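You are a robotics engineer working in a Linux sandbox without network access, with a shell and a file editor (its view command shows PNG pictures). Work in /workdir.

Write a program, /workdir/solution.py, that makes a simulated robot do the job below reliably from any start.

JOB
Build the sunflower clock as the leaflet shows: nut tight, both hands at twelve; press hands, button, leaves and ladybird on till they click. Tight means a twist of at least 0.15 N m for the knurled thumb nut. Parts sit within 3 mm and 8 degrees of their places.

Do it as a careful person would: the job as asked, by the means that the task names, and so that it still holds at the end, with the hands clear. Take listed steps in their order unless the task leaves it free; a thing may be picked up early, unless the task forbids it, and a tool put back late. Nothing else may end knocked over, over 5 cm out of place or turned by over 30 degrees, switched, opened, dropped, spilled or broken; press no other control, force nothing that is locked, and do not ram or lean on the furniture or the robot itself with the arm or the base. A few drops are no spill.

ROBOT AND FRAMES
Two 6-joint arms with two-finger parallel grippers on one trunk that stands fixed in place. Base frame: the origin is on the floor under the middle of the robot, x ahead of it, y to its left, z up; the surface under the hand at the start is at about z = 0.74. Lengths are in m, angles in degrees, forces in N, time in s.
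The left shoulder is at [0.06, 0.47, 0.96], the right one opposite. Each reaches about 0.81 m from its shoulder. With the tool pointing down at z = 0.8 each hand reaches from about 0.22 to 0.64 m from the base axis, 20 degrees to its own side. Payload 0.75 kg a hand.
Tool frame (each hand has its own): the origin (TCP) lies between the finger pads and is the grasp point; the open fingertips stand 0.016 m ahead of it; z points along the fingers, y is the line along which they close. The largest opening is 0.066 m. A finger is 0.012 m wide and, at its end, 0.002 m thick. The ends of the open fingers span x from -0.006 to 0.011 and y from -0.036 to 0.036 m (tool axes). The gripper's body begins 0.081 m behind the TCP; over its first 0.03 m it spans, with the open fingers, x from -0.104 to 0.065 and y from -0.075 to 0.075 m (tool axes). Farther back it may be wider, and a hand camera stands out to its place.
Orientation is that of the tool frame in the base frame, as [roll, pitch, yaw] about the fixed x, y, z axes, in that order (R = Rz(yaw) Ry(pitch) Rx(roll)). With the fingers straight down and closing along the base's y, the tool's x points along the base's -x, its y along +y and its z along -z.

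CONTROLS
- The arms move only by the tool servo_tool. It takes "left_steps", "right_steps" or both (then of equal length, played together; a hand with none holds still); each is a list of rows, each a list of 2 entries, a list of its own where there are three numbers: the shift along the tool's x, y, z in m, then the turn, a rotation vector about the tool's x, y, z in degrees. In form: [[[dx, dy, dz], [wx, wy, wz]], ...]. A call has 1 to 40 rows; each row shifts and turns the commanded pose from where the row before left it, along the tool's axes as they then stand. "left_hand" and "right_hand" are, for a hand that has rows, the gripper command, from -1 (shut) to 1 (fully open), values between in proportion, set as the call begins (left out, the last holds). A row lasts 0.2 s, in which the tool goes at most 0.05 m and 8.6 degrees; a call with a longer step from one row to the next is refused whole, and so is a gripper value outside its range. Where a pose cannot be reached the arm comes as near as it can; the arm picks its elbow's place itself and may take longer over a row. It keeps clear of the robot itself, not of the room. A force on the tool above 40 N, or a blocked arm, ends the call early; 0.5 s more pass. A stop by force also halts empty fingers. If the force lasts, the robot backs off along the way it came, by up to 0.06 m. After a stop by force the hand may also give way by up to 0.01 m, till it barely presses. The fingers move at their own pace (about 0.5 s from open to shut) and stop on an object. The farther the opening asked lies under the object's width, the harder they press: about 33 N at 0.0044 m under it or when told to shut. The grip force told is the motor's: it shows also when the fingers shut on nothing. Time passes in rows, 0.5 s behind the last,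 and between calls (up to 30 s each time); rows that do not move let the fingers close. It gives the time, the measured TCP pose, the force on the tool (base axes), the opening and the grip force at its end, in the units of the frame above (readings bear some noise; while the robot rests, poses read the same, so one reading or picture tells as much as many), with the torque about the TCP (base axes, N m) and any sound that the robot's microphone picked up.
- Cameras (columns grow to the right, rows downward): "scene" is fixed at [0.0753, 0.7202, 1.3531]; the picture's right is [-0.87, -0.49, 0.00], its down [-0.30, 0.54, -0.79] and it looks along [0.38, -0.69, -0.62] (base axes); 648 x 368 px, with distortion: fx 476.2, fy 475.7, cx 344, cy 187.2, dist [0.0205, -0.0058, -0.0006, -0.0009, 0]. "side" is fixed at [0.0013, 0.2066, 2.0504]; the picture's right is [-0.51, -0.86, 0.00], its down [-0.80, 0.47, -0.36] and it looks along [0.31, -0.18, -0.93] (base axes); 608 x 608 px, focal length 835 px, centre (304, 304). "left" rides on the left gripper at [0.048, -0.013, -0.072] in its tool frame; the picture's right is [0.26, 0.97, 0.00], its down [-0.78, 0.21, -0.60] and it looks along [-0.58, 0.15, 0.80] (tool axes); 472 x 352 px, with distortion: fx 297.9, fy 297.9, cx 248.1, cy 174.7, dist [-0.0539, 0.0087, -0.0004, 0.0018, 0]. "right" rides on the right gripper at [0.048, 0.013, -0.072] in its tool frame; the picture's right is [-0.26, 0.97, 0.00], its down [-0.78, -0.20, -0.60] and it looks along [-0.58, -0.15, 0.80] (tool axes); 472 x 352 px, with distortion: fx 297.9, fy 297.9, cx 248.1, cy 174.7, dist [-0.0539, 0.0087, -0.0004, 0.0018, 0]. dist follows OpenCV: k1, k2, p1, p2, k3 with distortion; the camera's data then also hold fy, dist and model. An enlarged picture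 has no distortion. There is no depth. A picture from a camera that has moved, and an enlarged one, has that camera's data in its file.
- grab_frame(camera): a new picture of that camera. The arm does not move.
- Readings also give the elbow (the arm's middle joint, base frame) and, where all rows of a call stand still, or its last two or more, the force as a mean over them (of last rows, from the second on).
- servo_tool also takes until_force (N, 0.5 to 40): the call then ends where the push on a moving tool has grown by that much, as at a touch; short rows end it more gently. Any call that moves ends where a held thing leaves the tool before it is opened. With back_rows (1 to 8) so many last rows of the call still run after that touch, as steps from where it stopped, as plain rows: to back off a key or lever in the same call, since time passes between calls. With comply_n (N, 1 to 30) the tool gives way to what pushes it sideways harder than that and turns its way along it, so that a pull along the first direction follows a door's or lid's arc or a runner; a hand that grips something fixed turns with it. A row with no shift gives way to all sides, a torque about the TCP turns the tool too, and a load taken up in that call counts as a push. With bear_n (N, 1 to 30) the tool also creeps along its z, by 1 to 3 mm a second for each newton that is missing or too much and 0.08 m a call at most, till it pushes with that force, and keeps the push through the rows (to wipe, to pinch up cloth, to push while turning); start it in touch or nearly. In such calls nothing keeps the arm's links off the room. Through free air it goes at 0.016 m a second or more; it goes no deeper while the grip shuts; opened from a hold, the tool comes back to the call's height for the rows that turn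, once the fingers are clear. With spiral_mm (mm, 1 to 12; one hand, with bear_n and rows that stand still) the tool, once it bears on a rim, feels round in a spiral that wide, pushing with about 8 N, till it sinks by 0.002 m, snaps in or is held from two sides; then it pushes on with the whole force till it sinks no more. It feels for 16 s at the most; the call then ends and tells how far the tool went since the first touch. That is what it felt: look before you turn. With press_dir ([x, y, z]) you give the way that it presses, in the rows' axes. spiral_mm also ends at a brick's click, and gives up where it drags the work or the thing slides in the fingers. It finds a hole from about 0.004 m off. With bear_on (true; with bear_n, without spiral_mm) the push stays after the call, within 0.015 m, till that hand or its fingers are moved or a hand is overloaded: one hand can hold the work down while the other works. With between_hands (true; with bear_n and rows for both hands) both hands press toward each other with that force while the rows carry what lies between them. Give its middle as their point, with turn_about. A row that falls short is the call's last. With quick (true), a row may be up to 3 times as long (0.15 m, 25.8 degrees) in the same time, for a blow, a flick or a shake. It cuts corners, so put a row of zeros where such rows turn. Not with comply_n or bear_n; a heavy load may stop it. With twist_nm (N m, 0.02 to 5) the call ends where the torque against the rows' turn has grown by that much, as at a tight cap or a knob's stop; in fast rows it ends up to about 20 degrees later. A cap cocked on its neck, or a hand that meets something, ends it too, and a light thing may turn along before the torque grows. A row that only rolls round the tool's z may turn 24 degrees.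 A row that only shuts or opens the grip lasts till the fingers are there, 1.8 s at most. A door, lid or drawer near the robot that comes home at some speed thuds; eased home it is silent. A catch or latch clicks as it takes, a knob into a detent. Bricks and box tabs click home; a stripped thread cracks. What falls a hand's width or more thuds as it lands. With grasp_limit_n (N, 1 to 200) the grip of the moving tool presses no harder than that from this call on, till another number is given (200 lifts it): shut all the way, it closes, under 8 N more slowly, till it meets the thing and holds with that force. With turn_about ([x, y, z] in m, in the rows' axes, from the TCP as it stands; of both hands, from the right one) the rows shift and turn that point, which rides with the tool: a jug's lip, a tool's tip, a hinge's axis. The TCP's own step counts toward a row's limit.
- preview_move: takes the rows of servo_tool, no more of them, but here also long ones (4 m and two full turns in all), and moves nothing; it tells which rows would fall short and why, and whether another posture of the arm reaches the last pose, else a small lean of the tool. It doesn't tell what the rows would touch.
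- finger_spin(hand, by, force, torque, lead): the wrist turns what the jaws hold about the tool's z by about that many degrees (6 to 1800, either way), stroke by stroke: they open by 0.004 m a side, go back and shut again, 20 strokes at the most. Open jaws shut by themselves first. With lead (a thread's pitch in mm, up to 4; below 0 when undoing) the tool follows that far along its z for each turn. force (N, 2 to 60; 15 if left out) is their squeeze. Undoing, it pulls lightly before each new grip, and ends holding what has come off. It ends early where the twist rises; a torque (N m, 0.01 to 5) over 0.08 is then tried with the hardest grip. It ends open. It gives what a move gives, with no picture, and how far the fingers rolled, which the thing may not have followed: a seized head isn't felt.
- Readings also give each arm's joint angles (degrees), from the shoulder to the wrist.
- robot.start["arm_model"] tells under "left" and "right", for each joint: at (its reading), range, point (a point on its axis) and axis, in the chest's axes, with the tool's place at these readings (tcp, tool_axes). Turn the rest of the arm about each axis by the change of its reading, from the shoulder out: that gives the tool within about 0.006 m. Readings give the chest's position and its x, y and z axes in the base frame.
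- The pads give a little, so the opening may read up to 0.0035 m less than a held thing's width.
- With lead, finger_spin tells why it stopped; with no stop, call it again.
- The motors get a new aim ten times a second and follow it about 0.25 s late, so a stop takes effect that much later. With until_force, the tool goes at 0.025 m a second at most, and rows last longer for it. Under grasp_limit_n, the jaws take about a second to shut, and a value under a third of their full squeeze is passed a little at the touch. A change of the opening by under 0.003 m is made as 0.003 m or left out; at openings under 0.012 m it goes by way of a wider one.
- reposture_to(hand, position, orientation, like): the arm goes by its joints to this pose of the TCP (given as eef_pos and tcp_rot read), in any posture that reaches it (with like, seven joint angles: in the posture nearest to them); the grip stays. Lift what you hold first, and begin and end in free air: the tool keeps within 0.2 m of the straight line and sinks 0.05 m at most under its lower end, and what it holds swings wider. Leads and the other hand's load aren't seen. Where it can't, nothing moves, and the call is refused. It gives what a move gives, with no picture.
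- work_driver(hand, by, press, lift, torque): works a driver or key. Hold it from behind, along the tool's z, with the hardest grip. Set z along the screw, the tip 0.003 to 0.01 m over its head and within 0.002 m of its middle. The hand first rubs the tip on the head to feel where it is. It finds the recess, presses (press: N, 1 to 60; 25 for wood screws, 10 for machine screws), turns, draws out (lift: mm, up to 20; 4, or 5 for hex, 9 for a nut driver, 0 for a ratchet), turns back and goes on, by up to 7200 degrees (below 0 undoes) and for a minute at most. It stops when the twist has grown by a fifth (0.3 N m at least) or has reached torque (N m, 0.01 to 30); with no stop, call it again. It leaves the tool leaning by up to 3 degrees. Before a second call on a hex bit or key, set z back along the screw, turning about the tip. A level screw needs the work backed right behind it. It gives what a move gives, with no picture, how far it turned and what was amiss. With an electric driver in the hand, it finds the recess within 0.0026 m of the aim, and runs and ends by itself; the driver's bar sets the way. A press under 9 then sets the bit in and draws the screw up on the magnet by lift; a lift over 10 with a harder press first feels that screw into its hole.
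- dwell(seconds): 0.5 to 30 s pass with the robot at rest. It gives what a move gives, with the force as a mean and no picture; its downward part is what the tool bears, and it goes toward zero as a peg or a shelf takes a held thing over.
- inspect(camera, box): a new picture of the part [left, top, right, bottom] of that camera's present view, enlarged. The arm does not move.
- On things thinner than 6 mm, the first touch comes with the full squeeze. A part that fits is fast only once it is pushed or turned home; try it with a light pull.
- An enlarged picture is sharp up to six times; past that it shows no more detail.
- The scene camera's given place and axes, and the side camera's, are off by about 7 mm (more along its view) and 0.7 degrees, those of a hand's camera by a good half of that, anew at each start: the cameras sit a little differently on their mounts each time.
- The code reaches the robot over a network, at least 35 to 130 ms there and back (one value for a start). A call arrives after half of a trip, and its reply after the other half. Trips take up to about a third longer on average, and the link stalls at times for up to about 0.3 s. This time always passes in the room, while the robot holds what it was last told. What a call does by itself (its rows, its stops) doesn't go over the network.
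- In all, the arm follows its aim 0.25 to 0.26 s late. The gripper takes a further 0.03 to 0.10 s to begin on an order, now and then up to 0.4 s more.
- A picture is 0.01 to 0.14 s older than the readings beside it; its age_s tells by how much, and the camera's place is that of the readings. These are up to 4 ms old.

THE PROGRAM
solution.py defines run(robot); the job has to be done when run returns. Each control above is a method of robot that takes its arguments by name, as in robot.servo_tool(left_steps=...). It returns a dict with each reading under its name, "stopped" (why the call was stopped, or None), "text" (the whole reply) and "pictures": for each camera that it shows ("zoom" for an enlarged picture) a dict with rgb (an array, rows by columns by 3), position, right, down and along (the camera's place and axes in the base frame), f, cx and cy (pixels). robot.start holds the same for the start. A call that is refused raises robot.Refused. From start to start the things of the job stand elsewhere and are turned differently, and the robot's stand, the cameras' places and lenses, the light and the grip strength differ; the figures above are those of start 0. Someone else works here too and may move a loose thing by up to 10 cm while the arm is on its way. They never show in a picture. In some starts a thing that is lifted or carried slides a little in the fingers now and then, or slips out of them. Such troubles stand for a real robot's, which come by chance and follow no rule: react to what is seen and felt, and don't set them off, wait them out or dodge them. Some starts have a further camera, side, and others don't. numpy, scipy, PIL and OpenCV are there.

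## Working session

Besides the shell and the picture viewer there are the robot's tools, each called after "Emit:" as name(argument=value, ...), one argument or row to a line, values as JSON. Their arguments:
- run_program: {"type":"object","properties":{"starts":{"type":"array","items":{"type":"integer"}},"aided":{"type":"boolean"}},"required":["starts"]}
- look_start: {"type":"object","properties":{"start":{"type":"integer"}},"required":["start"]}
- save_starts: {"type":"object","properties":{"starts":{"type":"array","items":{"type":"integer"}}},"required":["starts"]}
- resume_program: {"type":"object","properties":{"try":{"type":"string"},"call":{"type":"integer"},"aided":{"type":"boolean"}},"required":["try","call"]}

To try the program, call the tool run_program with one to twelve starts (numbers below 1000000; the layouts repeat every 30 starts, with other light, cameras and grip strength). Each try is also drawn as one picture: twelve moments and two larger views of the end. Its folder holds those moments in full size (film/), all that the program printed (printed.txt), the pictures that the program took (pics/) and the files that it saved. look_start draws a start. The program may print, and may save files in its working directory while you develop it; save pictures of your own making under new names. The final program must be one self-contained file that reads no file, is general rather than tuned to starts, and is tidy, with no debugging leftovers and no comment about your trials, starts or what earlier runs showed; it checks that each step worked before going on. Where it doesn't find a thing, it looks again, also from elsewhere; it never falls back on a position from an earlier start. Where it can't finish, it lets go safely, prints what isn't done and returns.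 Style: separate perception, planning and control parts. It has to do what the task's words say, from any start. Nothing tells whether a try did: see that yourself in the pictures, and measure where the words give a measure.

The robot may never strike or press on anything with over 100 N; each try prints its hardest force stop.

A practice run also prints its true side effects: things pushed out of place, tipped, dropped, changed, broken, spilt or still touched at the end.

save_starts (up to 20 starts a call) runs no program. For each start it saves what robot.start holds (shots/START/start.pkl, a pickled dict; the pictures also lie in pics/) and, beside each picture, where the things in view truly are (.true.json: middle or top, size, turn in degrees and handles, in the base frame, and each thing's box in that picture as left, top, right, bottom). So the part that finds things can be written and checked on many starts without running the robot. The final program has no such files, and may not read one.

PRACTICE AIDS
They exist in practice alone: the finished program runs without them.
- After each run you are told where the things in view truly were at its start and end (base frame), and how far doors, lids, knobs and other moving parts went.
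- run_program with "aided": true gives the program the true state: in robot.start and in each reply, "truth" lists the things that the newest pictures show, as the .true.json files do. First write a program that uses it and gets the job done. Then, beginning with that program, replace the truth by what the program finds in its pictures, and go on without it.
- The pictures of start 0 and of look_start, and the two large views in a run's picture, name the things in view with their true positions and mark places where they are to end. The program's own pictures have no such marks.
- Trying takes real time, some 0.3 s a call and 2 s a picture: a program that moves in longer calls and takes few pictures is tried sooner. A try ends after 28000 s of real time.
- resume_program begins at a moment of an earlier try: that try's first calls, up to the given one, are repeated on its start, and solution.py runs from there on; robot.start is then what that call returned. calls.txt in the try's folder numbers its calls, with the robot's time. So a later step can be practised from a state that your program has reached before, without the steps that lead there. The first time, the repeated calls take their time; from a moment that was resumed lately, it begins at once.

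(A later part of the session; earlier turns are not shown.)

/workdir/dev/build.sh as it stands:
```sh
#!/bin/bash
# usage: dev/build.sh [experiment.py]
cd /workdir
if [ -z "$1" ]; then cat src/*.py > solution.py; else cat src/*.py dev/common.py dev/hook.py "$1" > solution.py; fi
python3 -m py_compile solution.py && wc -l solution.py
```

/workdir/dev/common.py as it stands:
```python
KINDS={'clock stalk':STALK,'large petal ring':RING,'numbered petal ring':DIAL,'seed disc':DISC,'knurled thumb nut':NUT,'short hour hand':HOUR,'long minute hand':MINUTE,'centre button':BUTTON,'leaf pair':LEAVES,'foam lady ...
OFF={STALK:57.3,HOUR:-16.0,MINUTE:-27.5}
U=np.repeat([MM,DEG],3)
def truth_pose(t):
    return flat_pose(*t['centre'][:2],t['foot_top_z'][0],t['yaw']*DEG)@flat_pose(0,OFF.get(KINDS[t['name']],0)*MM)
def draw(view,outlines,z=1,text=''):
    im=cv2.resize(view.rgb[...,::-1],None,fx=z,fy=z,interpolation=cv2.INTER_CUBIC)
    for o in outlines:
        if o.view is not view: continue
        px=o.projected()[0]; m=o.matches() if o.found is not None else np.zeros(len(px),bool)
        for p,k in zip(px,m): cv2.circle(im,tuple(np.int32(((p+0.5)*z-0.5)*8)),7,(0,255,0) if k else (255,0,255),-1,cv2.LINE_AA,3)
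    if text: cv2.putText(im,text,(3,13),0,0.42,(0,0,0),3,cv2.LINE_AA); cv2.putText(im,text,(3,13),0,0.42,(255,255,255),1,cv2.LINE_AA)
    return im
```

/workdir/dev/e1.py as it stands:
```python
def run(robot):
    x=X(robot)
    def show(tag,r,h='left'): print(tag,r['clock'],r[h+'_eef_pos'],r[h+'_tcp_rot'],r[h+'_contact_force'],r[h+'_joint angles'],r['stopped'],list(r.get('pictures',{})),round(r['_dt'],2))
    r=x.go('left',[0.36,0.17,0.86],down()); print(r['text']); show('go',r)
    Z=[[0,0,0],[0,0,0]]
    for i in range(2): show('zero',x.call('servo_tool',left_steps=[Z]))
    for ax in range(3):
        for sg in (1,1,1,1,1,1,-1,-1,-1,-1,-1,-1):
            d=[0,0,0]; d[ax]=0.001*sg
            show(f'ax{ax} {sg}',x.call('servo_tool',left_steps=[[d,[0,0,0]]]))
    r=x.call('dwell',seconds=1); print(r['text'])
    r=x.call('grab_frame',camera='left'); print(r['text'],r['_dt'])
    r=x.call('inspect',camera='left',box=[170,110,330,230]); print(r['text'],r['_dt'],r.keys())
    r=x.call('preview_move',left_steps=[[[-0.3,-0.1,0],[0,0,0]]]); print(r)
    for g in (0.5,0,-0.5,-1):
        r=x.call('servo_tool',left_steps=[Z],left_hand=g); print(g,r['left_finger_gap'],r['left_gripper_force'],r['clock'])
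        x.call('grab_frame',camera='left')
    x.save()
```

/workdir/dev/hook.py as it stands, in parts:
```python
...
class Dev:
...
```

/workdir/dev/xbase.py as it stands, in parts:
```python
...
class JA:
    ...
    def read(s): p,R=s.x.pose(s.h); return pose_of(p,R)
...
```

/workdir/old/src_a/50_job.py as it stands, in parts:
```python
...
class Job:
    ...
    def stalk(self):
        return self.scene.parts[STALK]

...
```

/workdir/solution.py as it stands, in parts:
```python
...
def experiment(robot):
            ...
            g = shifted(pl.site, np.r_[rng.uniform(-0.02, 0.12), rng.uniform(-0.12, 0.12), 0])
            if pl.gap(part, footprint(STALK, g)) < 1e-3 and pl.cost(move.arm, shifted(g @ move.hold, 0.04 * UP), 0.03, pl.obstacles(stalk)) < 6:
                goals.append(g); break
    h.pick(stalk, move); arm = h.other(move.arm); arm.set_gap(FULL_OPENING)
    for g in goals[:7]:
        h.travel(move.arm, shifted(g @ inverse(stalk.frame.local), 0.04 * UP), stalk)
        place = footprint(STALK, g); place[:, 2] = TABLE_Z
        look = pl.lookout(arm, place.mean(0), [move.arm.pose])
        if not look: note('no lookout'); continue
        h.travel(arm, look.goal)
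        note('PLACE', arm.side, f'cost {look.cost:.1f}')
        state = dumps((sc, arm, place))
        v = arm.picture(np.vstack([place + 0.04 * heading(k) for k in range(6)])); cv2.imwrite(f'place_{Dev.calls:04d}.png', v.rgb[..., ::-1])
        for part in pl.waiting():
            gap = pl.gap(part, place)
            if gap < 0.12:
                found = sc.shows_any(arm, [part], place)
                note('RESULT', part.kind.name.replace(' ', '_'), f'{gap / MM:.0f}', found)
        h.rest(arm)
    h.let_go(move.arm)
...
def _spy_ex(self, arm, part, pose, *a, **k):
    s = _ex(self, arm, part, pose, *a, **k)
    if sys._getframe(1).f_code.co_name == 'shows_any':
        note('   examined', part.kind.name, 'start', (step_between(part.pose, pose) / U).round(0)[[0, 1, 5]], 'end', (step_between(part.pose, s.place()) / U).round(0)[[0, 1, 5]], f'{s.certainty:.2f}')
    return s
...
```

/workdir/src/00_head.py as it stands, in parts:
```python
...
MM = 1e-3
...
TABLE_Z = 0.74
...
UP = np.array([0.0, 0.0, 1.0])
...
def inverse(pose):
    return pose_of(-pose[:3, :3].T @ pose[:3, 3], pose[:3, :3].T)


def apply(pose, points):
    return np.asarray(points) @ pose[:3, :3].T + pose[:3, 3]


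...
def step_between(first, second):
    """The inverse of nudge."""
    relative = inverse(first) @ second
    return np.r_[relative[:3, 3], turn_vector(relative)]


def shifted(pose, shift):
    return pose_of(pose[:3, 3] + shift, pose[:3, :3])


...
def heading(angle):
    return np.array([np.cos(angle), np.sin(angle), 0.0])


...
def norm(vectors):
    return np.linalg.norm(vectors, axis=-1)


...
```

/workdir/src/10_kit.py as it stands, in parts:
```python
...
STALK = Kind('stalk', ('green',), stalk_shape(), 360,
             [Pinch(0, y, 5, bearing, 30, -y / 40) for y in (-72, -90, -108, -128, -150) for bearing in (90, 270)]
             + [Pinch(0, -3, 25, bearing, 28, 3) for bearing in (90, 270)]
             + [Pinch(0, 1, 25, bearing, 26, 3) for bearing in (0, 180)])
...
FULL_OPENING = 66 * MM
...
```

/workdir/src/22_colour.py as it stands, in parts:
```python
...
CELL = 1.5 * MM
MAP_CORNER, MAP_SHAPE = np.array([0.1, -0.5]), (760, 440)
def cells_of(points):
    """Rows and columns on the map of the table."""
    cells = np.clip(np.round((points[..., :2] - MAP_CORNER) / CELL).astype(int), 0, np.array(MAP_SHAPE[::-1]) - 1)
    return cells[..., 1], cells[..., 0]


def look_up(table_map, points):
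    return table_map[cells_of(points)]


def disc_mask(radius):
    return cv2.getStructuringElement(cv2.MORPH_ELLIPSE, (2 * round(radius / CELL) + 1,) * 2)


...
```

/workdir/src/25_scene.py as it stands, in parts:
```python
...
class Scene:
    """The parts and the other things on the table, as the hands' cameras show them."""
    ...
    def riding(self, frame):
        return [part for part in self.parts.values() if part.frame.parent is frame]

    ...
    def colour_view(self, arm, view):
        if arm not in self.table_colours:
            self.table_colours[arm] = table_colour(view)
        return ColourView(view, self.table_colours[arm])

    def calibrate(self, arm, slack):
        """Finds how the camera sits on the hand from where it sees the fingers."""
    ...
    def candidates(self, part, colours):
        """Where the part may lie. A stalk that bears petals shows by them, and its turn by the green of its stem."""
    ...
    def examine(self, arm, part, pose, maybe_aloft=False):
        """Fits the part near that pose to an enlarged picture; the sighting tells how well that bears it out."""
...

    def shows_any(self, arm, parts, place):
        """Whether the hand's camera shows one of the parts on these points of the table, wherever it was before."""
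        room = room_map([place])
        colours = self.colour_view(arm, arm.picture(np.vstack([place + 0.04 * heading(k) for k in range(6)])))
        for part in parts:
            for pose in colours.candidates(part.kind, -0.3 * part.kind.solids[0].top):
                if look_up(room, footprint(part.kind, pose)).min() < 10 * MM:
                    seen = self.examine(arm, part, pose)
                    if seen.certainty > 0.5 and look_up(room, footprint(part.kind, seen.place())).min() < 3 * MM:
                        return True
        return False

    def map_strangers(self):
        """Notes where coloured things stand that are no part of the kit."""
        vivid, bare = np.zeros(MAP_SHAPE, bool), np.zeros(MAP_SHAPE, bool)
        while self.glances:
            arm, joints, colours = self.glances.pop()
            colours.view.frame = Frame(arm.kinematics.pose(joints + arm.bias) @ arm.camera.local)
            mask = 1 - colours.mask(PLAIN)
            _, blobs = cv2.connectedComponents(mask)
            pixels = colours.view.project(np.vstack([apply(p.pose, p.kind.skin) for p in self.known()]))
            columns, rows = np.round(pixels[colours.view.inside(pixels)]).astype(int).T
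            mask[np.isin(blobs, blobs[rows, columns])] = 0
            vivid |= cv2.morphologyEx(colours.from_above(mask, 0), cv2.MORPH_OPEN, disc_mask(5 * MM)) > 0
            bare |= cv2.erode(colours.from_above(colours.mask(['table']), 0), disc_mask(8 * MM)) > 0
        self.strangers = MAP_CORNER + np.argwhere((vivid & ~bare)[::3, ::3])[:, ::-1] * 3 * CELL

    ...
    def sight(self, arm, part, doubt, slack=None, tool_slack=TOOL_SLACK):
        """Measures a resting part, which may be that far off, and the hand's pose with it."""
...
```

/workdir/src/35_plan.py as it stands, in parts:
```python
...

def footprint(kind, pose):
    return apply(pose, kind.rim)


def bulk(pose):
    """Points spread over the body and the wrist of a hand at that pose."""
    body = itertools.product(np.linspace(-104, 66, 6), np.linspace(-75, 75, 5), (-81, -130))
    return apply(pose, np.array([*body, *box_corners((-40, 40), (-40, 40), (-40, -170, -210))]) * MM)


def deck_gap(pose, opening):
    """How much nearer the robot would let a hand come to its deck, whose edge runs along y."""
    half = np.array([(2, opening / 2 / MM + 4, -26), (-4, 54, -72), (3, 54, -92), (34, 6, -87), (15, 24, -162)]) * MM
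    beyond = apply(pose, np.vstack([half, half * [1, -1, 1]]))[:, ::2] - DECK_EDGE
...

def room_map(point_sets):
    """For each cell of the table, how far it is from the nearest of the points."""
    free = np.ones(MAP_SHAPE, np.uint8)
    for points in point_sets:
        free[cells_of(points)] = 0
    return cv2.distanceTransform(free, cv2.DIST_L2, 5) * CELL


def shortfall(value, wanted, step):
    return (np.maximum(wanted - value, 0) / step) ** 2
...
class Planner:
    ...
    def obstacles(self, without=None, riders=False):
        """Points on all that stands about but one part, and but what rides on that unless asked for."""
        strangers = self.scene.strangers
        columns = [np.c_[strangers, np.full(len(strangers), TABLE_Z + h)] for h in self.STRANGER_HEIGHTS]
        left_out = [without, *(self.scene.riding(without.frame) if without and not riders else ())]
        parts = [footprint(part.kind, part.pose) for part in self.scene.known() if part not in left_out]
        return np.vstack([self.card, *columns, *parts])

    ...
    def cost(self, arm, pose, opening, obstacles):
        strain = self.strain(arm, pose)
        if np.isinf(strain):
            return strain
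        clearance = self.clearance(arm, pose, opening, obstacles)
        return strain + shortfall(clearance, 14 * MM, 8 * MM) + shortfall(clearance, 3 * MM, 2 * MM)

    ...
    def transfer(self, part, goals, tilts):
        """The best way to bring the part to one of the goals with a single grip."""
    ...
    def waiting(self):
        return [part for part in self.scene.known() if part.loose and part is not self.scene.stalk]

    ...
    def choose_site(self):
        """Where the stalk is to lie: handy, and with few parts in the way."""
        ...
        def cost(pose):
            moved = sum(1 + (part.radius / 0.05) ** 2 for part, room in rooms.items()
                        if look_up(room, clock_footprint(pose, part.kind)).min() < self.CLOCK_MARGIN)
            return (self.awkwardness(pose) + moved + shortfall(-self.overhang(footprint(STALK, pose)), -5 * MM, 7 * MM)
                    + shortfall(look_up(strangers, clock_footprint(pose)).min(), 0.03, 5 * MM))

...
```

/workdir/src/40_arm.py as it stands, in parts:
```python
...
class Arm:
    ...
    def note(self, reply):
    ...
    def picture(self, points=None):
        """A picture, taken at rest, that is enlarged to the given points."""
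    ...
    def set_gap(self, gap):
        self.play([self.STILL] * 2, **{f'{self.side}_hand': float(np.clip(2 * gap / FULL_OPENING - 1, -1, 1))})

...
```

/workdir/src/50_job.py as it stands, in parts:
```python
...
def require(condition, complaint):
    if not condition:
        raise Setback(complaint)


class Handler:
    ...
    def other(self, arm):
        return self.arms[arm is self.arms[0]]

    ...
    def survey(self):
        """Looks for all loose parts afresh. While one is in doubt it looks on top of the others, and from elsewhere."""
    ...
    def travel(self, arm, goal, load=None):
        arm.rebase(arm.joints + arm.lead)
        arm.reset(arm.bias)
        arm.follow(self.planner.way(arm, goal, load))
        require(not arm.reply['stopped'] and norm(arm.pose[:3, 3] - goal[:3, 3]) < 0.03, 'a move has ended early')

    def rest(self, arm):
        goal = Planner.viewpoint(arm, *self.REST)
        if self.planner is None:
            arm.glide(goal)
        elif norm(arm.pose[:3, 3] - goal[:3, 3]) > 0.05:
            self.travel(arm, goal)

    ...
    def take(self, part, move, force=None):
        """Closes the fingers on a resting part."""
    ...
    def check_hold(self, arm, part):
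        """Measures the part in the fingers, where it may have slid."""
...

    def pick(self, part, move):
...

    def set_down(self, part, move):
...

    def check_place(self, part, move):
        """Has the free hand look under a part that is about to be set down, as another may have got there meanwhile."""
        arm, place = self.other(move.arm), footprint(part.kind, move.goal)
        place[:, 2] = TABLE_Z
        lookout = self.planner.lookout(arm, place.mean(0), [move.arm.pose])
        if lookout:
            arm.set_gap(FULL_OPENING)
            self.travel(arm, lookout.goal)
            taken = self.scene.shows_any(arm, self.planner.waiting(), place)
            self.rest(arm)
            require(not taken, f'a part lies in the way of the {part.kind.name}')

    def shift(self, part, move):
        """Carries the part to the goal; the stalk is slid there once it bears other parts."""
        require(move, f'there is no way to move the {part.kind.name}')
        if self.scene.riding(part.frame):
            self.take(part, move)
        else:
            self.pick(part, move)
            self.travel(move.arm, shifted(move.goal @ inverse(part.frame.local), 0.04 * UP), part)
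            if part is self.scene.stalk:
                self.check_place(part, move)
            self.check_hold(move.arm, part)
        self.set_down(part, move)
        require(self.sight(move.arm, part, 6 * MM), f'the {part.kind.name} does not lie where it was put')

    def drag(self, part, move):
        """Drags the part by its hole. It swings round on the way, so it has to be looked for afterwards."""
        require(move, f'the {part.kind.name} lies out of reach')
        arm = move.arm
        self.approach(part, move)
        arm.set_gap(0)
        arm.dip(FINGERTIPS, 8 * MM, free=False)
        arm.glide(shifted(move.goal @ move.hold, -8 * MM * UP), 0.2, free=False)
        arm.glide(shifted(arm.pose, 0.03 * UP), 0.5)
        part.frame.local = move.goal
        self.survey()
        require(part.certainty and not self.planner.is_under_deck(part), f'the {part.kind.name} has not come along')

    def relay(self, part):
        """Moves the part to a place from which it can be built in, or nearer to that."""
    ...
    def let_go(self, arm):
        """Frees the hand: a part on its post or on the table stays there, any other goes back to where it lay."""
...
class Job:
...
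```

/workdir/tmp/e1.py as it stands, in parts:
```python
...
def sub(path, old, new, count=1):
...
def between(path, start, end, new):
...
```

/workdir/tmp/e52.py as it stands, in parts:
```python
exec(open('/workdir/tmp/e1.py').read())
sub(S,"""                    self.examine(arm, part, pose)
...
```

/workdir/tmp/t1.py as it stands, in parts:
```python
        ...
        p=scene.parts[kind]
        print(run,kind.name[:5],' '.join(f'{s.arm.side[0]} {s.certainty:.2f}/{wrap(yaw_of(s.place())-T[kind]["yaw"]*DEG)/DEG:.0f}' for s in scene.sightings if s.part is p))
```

```bash
cd /workdir; cat src/00_head.py; cat src/10_kit.py
```

```text
"""Builds the sunflower clock with two arms.

The hand cameras find the parts by colour and measure them by fitting their shapes to the edges in enlarged
pictures. The stalk is laid where both arms reach it. Then one hand brings each part to its post, in the leaflet's
order, while the other looks on from the side or holds the stalk. After a setback the hands let go, look for all
loose parts afresh and go on from there.

The file has five parts: geometry, the kit's shapes, perception, planning and control. Lengths are in metres and
angles in radians; the measures of shapes and grips, and the slacks of fits, are in mm and degrees.
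"""
import contextlib
import functools
import itertools
import re
from dataclasses import dataclass, replace

import cv2
import numpy as np
from scipy.optimize import least_squares
from scipy.spatial import ConvexHull
from scipy.spatial.transform import Rotation

MM = 1e-3
DEG = np.pi / 180
TABLE_Z = 0.74
DECK_EDGE = (0.186, 0.849)
UP = np.array([0.0, 0.0, 1.0])
HANGING = np.diag([1.0, -1.0, -1.0, 1.0])


# =============================================================================
# Geometry
# =============================================================================

def pose_of(position=(0, 0, 0), rotation=np.eye(3)):
    pose = np.eye(4)
    pose[:3, :3], pose[:3, 3] = rotation, position
    return pose


def turn(vector):
    return cv2.Rodrigues(np.asarray(vector, float))[0]


def turn_vector(rotation):
    return Rotation.from_matrix(rotation[:3, :3]).as_rotvec()


def nearest_rotation(matrix):
    left, _, right = np.linalg.svd(matrix)
    return left @ right


def flat_pose(x, y, z=0.0, yaw=0.0):
    return pose_of((x, y, z), turn(UP * yaw))


def inverse(pose):
    return pose_of(-pose[:3, :3].T @ pose[:3, 3], pose[:3, :3].T)


def apply(pose, points):
    return np.asarray(points) @ pose[:3, :3].T + pose[:3, 3]


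def nudge(pose, step):
    """The pose shifted and turned along its own axes."""
    return pose @ pose_of(step[:3], turn(step[3:]))


def step_between(first, second):
    """The inverse of nudge."""
    relative = inverse(first) @ second
    return np.r_[relative[:3, 3], turn_vector(relative)]


def shifted(pose, shift):
    return pose_of(pose[:3, 3] + shift, pose[:3, :3])


def backed(pose, distance):
    """The pose drawn back along its own z."""
    return pose @ pose_of((0, 0, -distance))


def yaw_of(pose):
    return np.arctan2(pose[1, 0] - pose[0, 1], pose[0, 0] + pose[1, 1])


def tilt_of(pose):
    return np.arccos(np.clip(pose[2, 2], -1, 1))


def wrap(angle, period=2 * np.pi):
    return (angle + period / 2) % period - period / 2


def heading(angle):
    return np.array([np.cos(angle), np.sin(angle), 0.0])


def bearing_of(vector):
    return np.arctan2(vector[1], vector[0])


def norm(vectors):
    return np.linalg.norm(vectors, axis=-1)


def unit(vectors):
    return vectors / np.maximum(norm(vectors), 1e-12)[..., None]


def circle(radius, sides=48):
    angles = np.arange(sides) * 2 * np.pi / sides
    return radius * np.c_[np.cos(angles), np.sin(angles)]


class Prism:
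    """A flat shape of even thickness: an outline and holes, all counter-clockwise, in mm."""
    CELL = 0.1 * MM

    def __init__(self, outline, holes, bottom, top):
        self.loops = [np.asarray(outline, float) * MM] + [np.asarray(h, float)[::-1] * MM for h in holes]
        self.bottom, self.top = bottom * MM, top * MM
        self.corner = self.loops[0].min(0) - MM
        self.raster = None

    def hull_points(self):
        return np.vstack([np.c_[self.loops[0], np.full(len(self.loops[0]), z)] for z in (self.bottom, self.top)])

    def edges(self, eye, spacing):
        """Points and tangents on the edges that show from the eye."""
        points, tangents = [], []
        for loop in self.loops:
            sides = np.roll(loop, -1, 0) - loop
            ends = np.cumsum(norm(sides))
            count = max(int(ends[-1] / spacing), 8)
            along = (np.arange(count) + 0.5) * ends[-1] / count
            side = np.searchsorted(ends, along)
            ways = unit(sides)
            flat = loop[side] + sides[side] - ways[side] * (ends[side] - along)[:, None]
            facing = ways[:, 1] * (eye[0] - loop[:, 0]) - ways[:, 0] * (eye[1] - loop[:, 1]) > 0
            for z, open_face in ((self.top, eye[2] > self.top), (self.bottom, eye[2] < self.bottom)):
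                shown = facing[side] | open_face
                points.append(np.c_[flat, np.full(count, z)][shown])
                tangents.append(np.c_[ways[side], np.zeros(count)][shown])
            before = np.roll(ways, 1, 0)
            convex = before[:, 0] * ways[:, 1] - before[:, 1] * ways[:, 0] > 0
            for corner in loop[convex & (facing != np.roll(facing, 1))]:
                slant = norm(eye[:2] - corner) / norm(eye - np.r_[corner, self.top])
                rungs = int((self.top - self.bottom) * slant / spacing)
                heights = self.bottom + (np.arange(rungs) + 0.5) / max(rungs, 1) * (self.top - self.bottom)
                points.append(np.c_[np.tile(corner, (rungs, 1)), heights])
                tangents.append(np.tile(UP, (rungs, 1)))
        return np.vstack(points), np.vstack(tangents)

    def contains(self, points):
        if self.raster is None:
            size = np.ceil((self.loops[0].max(0) + MM - self.corner) / self.CELL).astype(int)
            raster = np.zeros(size[::-1], np.uint8)
            cv2.fillPoly(raster, [np.int32((loop - self.corner) / self.CELL) for loop in self.loops], 1)
            self.raster = cv2.erode(raster, np.ones((3, 3), np.uint8)).astype(bool)
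        cells = np.clip(((points[..., :2] - self.corner) / self.CELL).astype(int), 0,
                        np.array(self.raster.shape[::-1]) - 1)
        return self.raster[cells[..., 1], cells[..., 0]]

    def hides(self, points, eye):
        return hides_within(self, points, eye, 14)


class Lathe:
    """An upright turned shape: (radius, height) pairs from the bottom up, in mm."""

    def __init__(self, profile, centre=(0, 0)):
        self.profile = np.asarray(profile, float) * MM
        self.centre = np.r_[centre, 0.0] * MM
        self.bottom, self.top = self.profile[0, 1], self.profile[-1, 1]

    def hull_points(self):
        return np.vstack([np.c_[circle(r, 16), np.full(16, z)] for r, z in self.profile]) + self.centre

    def edges(self, eye, spacing):
        """Points and tangents on the outline as seen from the eye."""
        eye = eye - self.centre
        bearing, away = np.arctan2(eye[1], eye[0]), np.hypot(*eye[:2])
        rise = np.diff(self.profile, axis=0)
        normals = np.vstack([[0, -1], unit(np.c_[rise[:, 1], -rise[:, 0]]), [0, 1]])
        points, tangents = [], []
        for index, (radius, z) in enumerate(self.profile):
            count = max(int(2 * np.pi * radius / spacing), 6)
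            angles = bearing + (np.arange(count) + 0.5) * 2 * np.pi / count
            below, above = (n[0] * (away * np.cos(angles - bearing) - radius) + n[1] * (eye[2] - z) > 0
                            for n in normals[index:index + 2])
            angles = angles[below != above]
            points.append(np.c_[radius * np.cos(angles), radius * np.sin(angles), np.full(len(angles), z)])
            tangents.append(np.c_[-np.sin(angles), np.cos(angles), np.zeros(len(angles))])
        for (radius, z), (wider, higher), (out, up) in zip(self.profile, rise, normals[1:]):
            limb = (radius - up / max(out, 1e-9) * (eye[2] - z)) / max(away, 1e-9)
            if abs(limb) >= 1:
                continue
            for angle in (bearing - np.arccos(limb), bearing + np.arccos(limb)):
                start, way = radius * heading(angle) + z * UP, wider * heading(angle) + higher * UP
                count = int(norm(np.cross(way, unit(eye - start))) / spacing + 0.5)
                points.append(start + np.outer((np.arange(count) + 0.5) / max(count, 1), way))
                tangents.append(np.tile(unit(way), (count, 1)))
        return np.vstack(points) + self.centre, np.vstack(tangents)

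    def contains(self, points):
        radius = np.interp(points[..., 2], self.profile[:, 1], self.profile[:, 0])
        return norm(points[..., :2] - self.centre[:2]) < radius - 0.08 * MM

    def hides(self, points, eye):
        return hides_within(self, points, eye, 24)


def hides_within(solid, points, eye, probes):
    """Whether the lines from the points to the eye pass through an upright solid."""
    rays = eye - points
    climb = np.where(np.abs(rays[:, 2]) < 1e-9, 1e-9, rays[:, 2])
    enter, leave = np.sort(np.clip(np.c_[solid.bottom - points[:, 2], solid.top - points[:, 2]]
                                   / climb[:, None], 0, 1), axis=1).T
    shares = enter[:, None] + np.outer(leave - enter, np.linspace(0.02, 0.98, probes))
    return solid.contains(points[:, None] + shares[..., None] * rays[:, None]).any(1) & (leave - enter > 1e-5)


class Block:
    """A convex shape given by its corners in mm. Among the cut corners, where it goes on, it has no edges."""

    def __init__(self, corners, cut=()):
        self.corners = np.array([*corners, *cut], float) * MM
        hull = ConvexHull(self.corners)
        self.planes = hull.equations
        ridges = [(face, other, *np.delete(hull.simplices[face], k))
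                  for face, others in enumerate(hull.neighbors) for k, other in enumerate(others) if face < other]
        self.ridges = [ridge for ridge in ridges if min(ridge[2:]) < len(corners)]

    def hull_points(self):
        return self.corners

    def edges(self, eye, spacing):
        """Points and tangents on the outline as seen from the eye."""
        facing = self.planes @ np.r_[eye, 1] > 0
        points, tangents = [np.zeros((0, 3))], [np.zeros((0, 3))]
        for face, other, first, second in self.ridges:
            if facing[face] != facing[other]:
                start, way = self.corners[first], self.corners[second] - self.corners[first]
                count = int(norm(np.cross(way, unit(eye - start))) / spacing + 0.5)
                points.append(start + np.outer((np.arange(count) + 0.5) / max(count, 1), way))
                tangents.append(np.tile(unit(way), (count, 1)))
        return np.vstack(points), np.vstack(tangents)

    def distance(self, points):
        return (points @ self.planes[:, :3].T + self.planes[:, 3]).max(1)

    def hides(self, points, eye):
        outside = points @ self.planes[:, :3].T + self.planes[:, 3] + 0.03 * MM
        rate = (eye - points) @ self.planes[:, :3].T
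        crossing = -outside / np.where(np.abs(rate) < 1e-12, 1e-12, rate)
        return (np.where(rate < 0, crossing, 0).max(1).clip(0) < np.where(rate >= 0, crossing, 1).min(1).clip(None, 1))


# =============================================================================
# The kit and the gripper (sizes in mm)
# =============================================================================

def turned(points, degrees):
    return np.asarray(points, float) @ turn(UP * degrees * DEG)[:2, :2].T


def arc(radius, start, end, count):
    angles = np.linspace(start, end, count)
    return radius * np.c_[np.cos(angles), np.sin(angles)]


def mirrored(half):
    """A petal or leaf along x from its upper edge, which starts at the tip."""
    return [(u, -v) for u, v in half[:0:-1]] + half


def house(half_width, eaves, ridge, top, bottom):
    return [(-half_width, bottom), (half_width, bottom), (half_width, eaves),
            (ridge, top), (-ridge, top), (-half_width, eaves)]


def petal_ring(petal, phase):
    outline = np.vstack([turned(petal, phase + 30 * k) for k in range(12)])
    return [Prism(outline, [house(14.7, 5.3, 5.3, 15.7, -12.7)], 0, 10.55)]


def washer(radius, hole, thickness):
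    return [Prism(circle(radius), [circle(hole, 24)], 0, thickness)]


def knurled_washer():
    teeth = circle(1, 48) * np.tile([13.4, 12.5], 24)[:, None]
    return [Prism(teeth, [circle(4.65, 24)], 0, 9.75)]


def clock_hand(length, hole):
    neck = np.arcsin(4.4 / 8.9)
    arrow = [(4.4, length - 16.9), (7.4, length - 15), (0, length), (-7.4, length - 15), (-4.4, length - 16.9)]
    return [Prism([*arrow, *arc(8.9, np.pi / 2 + neck, 2.5 * np.pi - neck, 32)], [circle(hole, 24)], 0, 8.95)]


def leaf_pair():
    leaf = mirrored([(69.1, 0), (61.5, 5.75), (54, 10), (45, 13.8), (34, 15.8), (23, 14), (15.5, 10.4), (8.5, 4.55)])
    return washer(10.35, 3.66, 11.75) + [Prism(turned(leaf, angle), [], 0.15, 11.75) for angle in (10, 190)]


SHAFT_TIP, BOSS_TOP, PEG_TIP = 94.4, 43, 30.8


def stalk_shape():
    neck = np.arcsin(15 / 46.8)
    plate = [(-15, -160), (15, -160), *arc(46.8, neck - np.pi / 2, 1.5 * np.pi - neck, 64)]
    shaft = [[(3.85, 41.3), (3.85, 64)], [(2.67, 64), (2.67, 77.8)], [(1.93, 77.8), (1.93, 88.2)],
             [(1.3, 88.2), (1.3, 92.9), (0.8, SHAFT_TIP)]]
    return ([Prism(plate, [], 0, 21.5), Prism(house(14, 5, 5.8, 14.07, -12), [], 21.5, 41.3)]
            + [Lathe(profile) for profile in shaft]
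            + [Lathe([(2.93, 21.5), (2.93, 28.8), (1.44, PEG_TIP)], (0, y)) for y in (-112, -144)])


@dataclass(frozen=True)
class Pinch:
    """Where the fingertips take a part: their middle, the bearing of the tool's x axis, and the part's width there."""
    x: float
    y: float
    z: float
    bearing: float
    width: float
    cost: float = 0.0


@dataclass(eq=False)
class Kind:
    """A part of the kit. Its frame has its origin at the foot of its hole and, once built in, the stalk's axes."""
    name: str
    colours: tuple
    solids: list
    period: int             # the turn in degrees after which it looks the same; 0 if it is round
    pinches: list
    seat: tuple = ()        # where its origin ends on the stalk
    gates: tuple = ()       # on its way down: the height of each tip or shoulder that may catch it
    clicks: bool = False
    lookalikes: tuple = ()  # other poses in which its outline is nearly the same
    thread: float = 0.0     # how far above its seat it stays until it is screwed down

    def skin(self):
        """Points spread over its upper side."""
        hull = np.vstack([solid.hull_points() for solid in self.solids])
        spacing = max(2 * MM, np.ptp(hull[:, :2], axis=0).max() / 40)
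        axes = [np.arange(low + spacing / 2, high, spacing) for low, high in zip(hull.min(0)[:2], hull.max(0)[:2])]
        heights = np.arange(0.5 * MM, 0.05, 0.5 * MM)
        grid = np.stack(np.meshgrid(*axes, heights), -1).reshape(-1, len(heights), 3)
        filled = np.any([s.contains(grid) & (heights > s.bottom) & (heights < s.top) for s in self.solids], axis=0)
        return np.c_[grid[:, 0, :2], (filled * heights).max(1) + 0.7 * MM][filled.any(1)]

    def rim(self):
        """Its skin, and points all along its upper edges."""
        edges = [solid.edges(np.array([0.3, 0, 1.0]), 3 * MM)[0] for solid in self.solids]
        return np.vstack([self.skin[::2], *edges])

    @property
    def rest(self):
        return self.seat[2] + self.thread

    @property
    def has_hub(self):
        """Whether it is held by a round hub from which arms stand out."""
        return self.clicks and self.period > 0

    @property
    def tip(self):
        """The height of its post."""
        return PEG_TIP if self.seat[1] else SHAFT_TIP

    @property
    def bite(self):
        """How far below a gate it has to be, to be surely past it."""
        return 3 if BOSS_TOP in self.gates else 1.5

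    def seat_pose(self):
        return pose_of(np.array(self.seat) * MM)

    def misturn(self, yaw):
        """How far that turn is from the nearest one that looks like none."""
        return wrap(yaw, self.period * DEG) if self.period else 0.0


def rim_pinches(width):
    return [Pinch(0, 0, 3, bearing, width) for bearing in range(0, 360, 15)]


def hub_pinches(axis, width, blind=0.0):
    """Across a hub with arms along the axis; blind is the cost of having the first arm right under the camera."""
    return [Pinch(0, 0, 3, bearing + skew, width, cost + abs(skew) / 8)
            for bearing, cost in ((axis, blind), (axis + 180, 0)) for skew in (0, -20, 20)]


def petal_pinches(phase, radius, width):
    """Across each pair of neighbouring petals, where their outer edges run parallel."""
    return [Pinch(*turned((radius, 0), bearing), 1.5, bearing, width) for bearing in range(phase, 360, 30)]


PETAL_TURNS = tuple(flat_pose(0, 0, 0, angle * DEG) for angle in range(30, 360, 30))

STALK = Kind('stalk', ('green',), stalk_shape(), 360,
             [Pinch(0, y, 5, bearing, 30, -y / 40) for y in (-72, -90, -108, -128, -150) for bearing in (90, 270)]
             + [Pinch(0, -3, 25, bearing, 28, 3) for bearing in (90, 270)]
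             + [Pinch(0, 1, 25, bearing, 26, 3) for bearing in (0, 180)])
RING = Kind('large petal ring', ('orange', 'ochre'),
            petal_ring(mirrored([(81.9, 0), (72.8, 7.4), (60.7, 11.7), (49.3, 12.4), (38.4, 9.6)]), 15),
            360, petal_pinches(0, 66, 53), (0, 0, 22), (BOSS_TOP,), lookalikes=PETAL_TURNS)
DIAL = Kind('numbered petal ring', ('yellow',),
            petal_ring(mirrored([(73.9, 0), (65.75, 7.5), (54.8, 11.65), (46, 12.3)])[:-1], 0),
            360, petal_pinches(15, 60.5, 50), (0, 0, 33), (BOSS_TOP,), lookalikes=PETAL_TURNS)
DISC = Kind('seed disc', ('brown',), washer(27.9, 4.68, 11.6), 0, rim_pinches(56), (0, 0, 44), (SHAFT_TIP, 77.8, 64))
NUT = Kind('thumb nut', ('ochre', 'white', 'yellow'), knurled_washer(), 0, rim_pinches(26), (0, 0, 56),
           (SHAFT_TIP, 77.8, 64), thread=5)
HOUR = Kind('hour hand', ('red',), clock_hand(40.9, 2.9), 360, hub_pinches(90, 18, 1.5), (0, 0, 69),
            (SHAFT_TIP, 88.2, 77.8), clicks=True, lookalikes=(flat_pose(0, 32 * MM, 0, np.pi),))
MINUTE = Kind('minute hand', ('blue',), clock_hand(63.9, 2.31), 360, hub_pinches(90, 18, 1.5), (0, 0, 79),
              (SHAFT_TIP, 88.2), clicks=True, lookalikes=(flat_pose(0, 55 * MM, 0, np.pi),))
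BUTTON = Kind('button', ('ochre', 'yellow'),
              [Lathe([(7.53, 0), (7.53, 8.9), (5.88, 11.65), (2.8, 13.5), (0.2, 13.85)])],
              0, rim_pinches(15), (0, 0, 89), (SHAFT_TIP,), clicks=True)
LEAVES = Kind('leaf pair', ('green',), leaf_pair(), 180, hub_pinches(10, 21), (0, -112, 22), (PEG_TIP,), clicks=True)
LADYBIRD = Kind('ladybird', ('red',), [Lathe([(11.6, 0), (11.6, 9.3), (10.15, 13.4), (6.7, 16.5), (0.2, 17.6)])],
                0, rim_pinches(23), (0, -144, 22), (PEG_TIP,), clicks=True)
STEPS = (RING, DIAL, DISC, NUT, HOUR, MINUTE, BUTTON, LEAVES, LADYBIRD)
KIT = (STALK, *STEPS)
STEM_END = Pinch(0, -152, 6, 270, 30)

FULL_OPENING = 66 * MM
FINGERTIPS = np.array([4.0, 0.0, 15.0]) * MM


def box_corners(xs, ys, zs):
    return list(itertools.product(xs, ys, zs))


def finger_shape(side):
    """The blade of the finger on that side of the tool's y, with the inner face of its tip at y = 0."""
    return Block(box_corners((-0.8, 9.1), (-0.1 * side, 1.55 * side), (14,)),
                 box_corners((-14.2, 16.8), (3.5 * side, 17.9 * side), (-24,)))


def finger_root(side):
    return Block([], box_corners((-14.2, 16.8), (3.5 * side, 17.9 * side), (-24,))
                 + box_corners((-28, 27), (5 * side, 24 * side), (-62,)))


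PALM = Block([], box_corners((-104, 30), (-75, 75), (-81, -130)))
CAMERA_HOUSING = Block([], box_corners((34, 66), (-28, 28), (-68, -110)))
```

```bash
cd /workdir; cat > tmp/e53.py <<'E'
exec(open('/workdir/tmp/e1.py').read())
sub(P, '''def footprint(kind, pose):
    return apply(pose, kind.rim)


''', '')
sub(P, '''def room_map(point_sets):
    """For each cell of the table, how far it is from the nearest of the points."""
    free = np.ones(MAP_SHAPE, np.uint8)
    for points in point_sets:
        free[cells_of(points)] = 0
    return cv2.distanceTransform(free, cv2.DIST_L2, 5) * CELL


''', '')
sub(C, '''def disc_mask(radius):''', '''def footprint(kind, pose):
    return apply(pose, kind.rim)


def room_map(point_sets):
    """For each cell of the table, how far it is from the nearest of the points."""
    free = np.ones(MAP_SHAPE, np.uint8)
    for points in point_sets:
        free[cells_of(points)] = 0
    return cv2.distanceTransform(free, cv2.DIST_L2, 5) * CELL


def disc_mask(radius):''')
between(S, '    def shows_any(', '    def map_strangers(', '''    def shows_newcomer(self, arm, parts, place):
        """Whether the hand's camera shows that one of the parts has been moved onto these points of the table."""
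        room, known = room_map([place]), np.array([part.pose[:3, 3] for part in parts])
        colours = self.colour_view(arm, arm.picture(np.vstack([place + 0.04 * heading(k) for k in range(6)])))
        for part in parts:
            for found in colours.candidates(part.kind, -0.3 * part.kind.solids[0].top):
                in_the_way = look_up(room, footprint(part.kind, found)).min() < 15 * MM
                for pose in (found, *(found @ other for other in part.kind.lookalikes[:1])) if in_the_way else ():
                    seen = self.examine(arm, part, pose)
                    if seen.certainty > 0.5 and norm(known - seen.place()[:3, 3]).min() > 0.02:
                        return True
        return False

''')
between(J, '    def check_place(', '    def drag(', '''    def check_place(self, part, move):
        """Holds the part high over its goal while the free hand looks whether another has got there meanwhile."""
        arm, place = self.other(move.arm), footprint(part.kind, move.goal)
        place[:, 2] = TABLE_Z
        self.travel(move.arm, shifted(move.goal @ inverse(part.frame.local), 0.1 * UP), part)
        lookout = self.planner.lookout(arm, place.mean(0), [move.arm.pose])
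        if lookout:
            arm.set_gap(FULL_OPENING)
            self.travel(arm, lookout.goal)
            taken = self.scene.shows_newcomer(arm, self.planner.waiting(), place)
            self.rest(arm)
            require(not taken, f'a part lies in the way of the {part.kind.name}')

    def shift(self, part, move):
        """Carries the part to the goal; the stalk is slid there once it bears other parts."""
        require(move, f'there is no way to move the {part.kind.name}')
        if self.scene.riding(part.frame):
            self.take(part, move)
        else:
            self.pick(part, move)
            if part is self.scene.stalk:
                self.check_place(part, move)
            self.travel(move.arm, shifted(move.goal @ inverse(part.frame.local), 0.02 * UP), part)
            self.check_hold(move.arm, part)
        self.set_down(part, move)
        require(self.sight(move.arm, part, 6 * MM), f'the {part.kind.name} does not lie where it was put')

''')
E
python3 tmp/e53.py
cat > dev/x5.py <<'E'
def experiment(robot):
    job = Job(robot); h = job.handler; sc = job.scene
    for arm in h.arms: h.calibrate(arm)
    for _ in range(2):
        h.survey(); pl = h.planner
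        pl.choose_site(); stalk = sc.stalk
        move = pl.transfer(stalk, [pl.site], (0, 15, 25, 33))
        try:
            if not (move and move.cost < 14): h.relay(stalk); move = pl.transfer(stalk, [pl.site], (0, 15, 25, 33))
            h.pick(stalk, move); break
        except Setback:
            for arm in h.arms: h.let_go(arm)
    rng = np.random.default_rng(int(robot.start['pictures']['scene']['rgb'].sum()))
    goals = [pl.site]
    for part in sorted(pl.waiting(), key=lambda p: pl.gap(p, footprint(STALK, pl.site))):
        for _ in range(300):
            g = shifted(pl.site, np.r_[rng.uniform(-0.02, 0.12), rng.uniform(-0.12, 0.12), 0])
            if pl.gap(part, footprint(STALK, g)) < 1e-3 and pl.cost(move.arm, shifted(g @ move.hold, 0.04 * UP), 0.03, pl.obstacles(stalk)) < 6:
                goals.append(g); break
    arm = h.other(move.arm); arm.set_gap(FULL_OPENING)
    for g in goals[:7]:
        h.travel(move.arm, shifted(g @ inverse(stalk.frame.local), 0.1 * UP), stalk)
        place = footprint(STALK, g); place[:, 2] = TABLE_Z
        look = pl.lookout(arm, place.mean(0), [move.arm.pose])
        if not look: note('no lookout'); continue
        h.travel(arm, look.goal)
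        note('PLACE', arm.side, f'cost {look.cost:.1f}', 'alarm as believed:', sc.shows_newcomer(arm, pl.waiting(), place))
        v = arm.picture(np.vstack([place + 0.04 * heading(k) for k in range(6)])); cv2.imwrite(f'place_{Dev.calls:04d}.png', v.rgb[..., ::-1])
        for part in pl.waiting():
            gap = pl.gap(part, place)
            if gap < 0.003:
                before = part.frame.local; Dev.true_pose = before
                part.frame.local = shifted(before, (0.3, 0, 0))
                found = sc.shows_newcomer(arm, [part], place)
                part.frame.local = before
                note('RESULT', part.kind.name.replace(' ', '_'), f'{gap / MM:.0f}', found)
        Dev.true_pose = None
        h.rest(arm)
    h.let_go(move.arm)
Dev.true_pose = None
_ex = Scene.examine
def _spy_ex(self, arm, part, pose, *a, **k):
    s = _ex(self, arm, part, pose, *a, **k)
    if sys._getframe(1).f_code.co_name == 'shows_newcomer':
        p = part.pose if Dev.true_pose is None else Dev.true_pose
        note('   examined', part.kind.name, 'start', (step_between(p, pose) / U).round(0)[[0, 1, 5]], 'end', (step_between(p, s.place()) / U).round(0)[[0, 1, 5]], f'{s.certainty:.2f}')
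    return s
Scene.examine = _spy_ex
E
dev/build.sh dev/x5.py; awk 'length>120' src/*.py
```

```text
2752 solution.py
```

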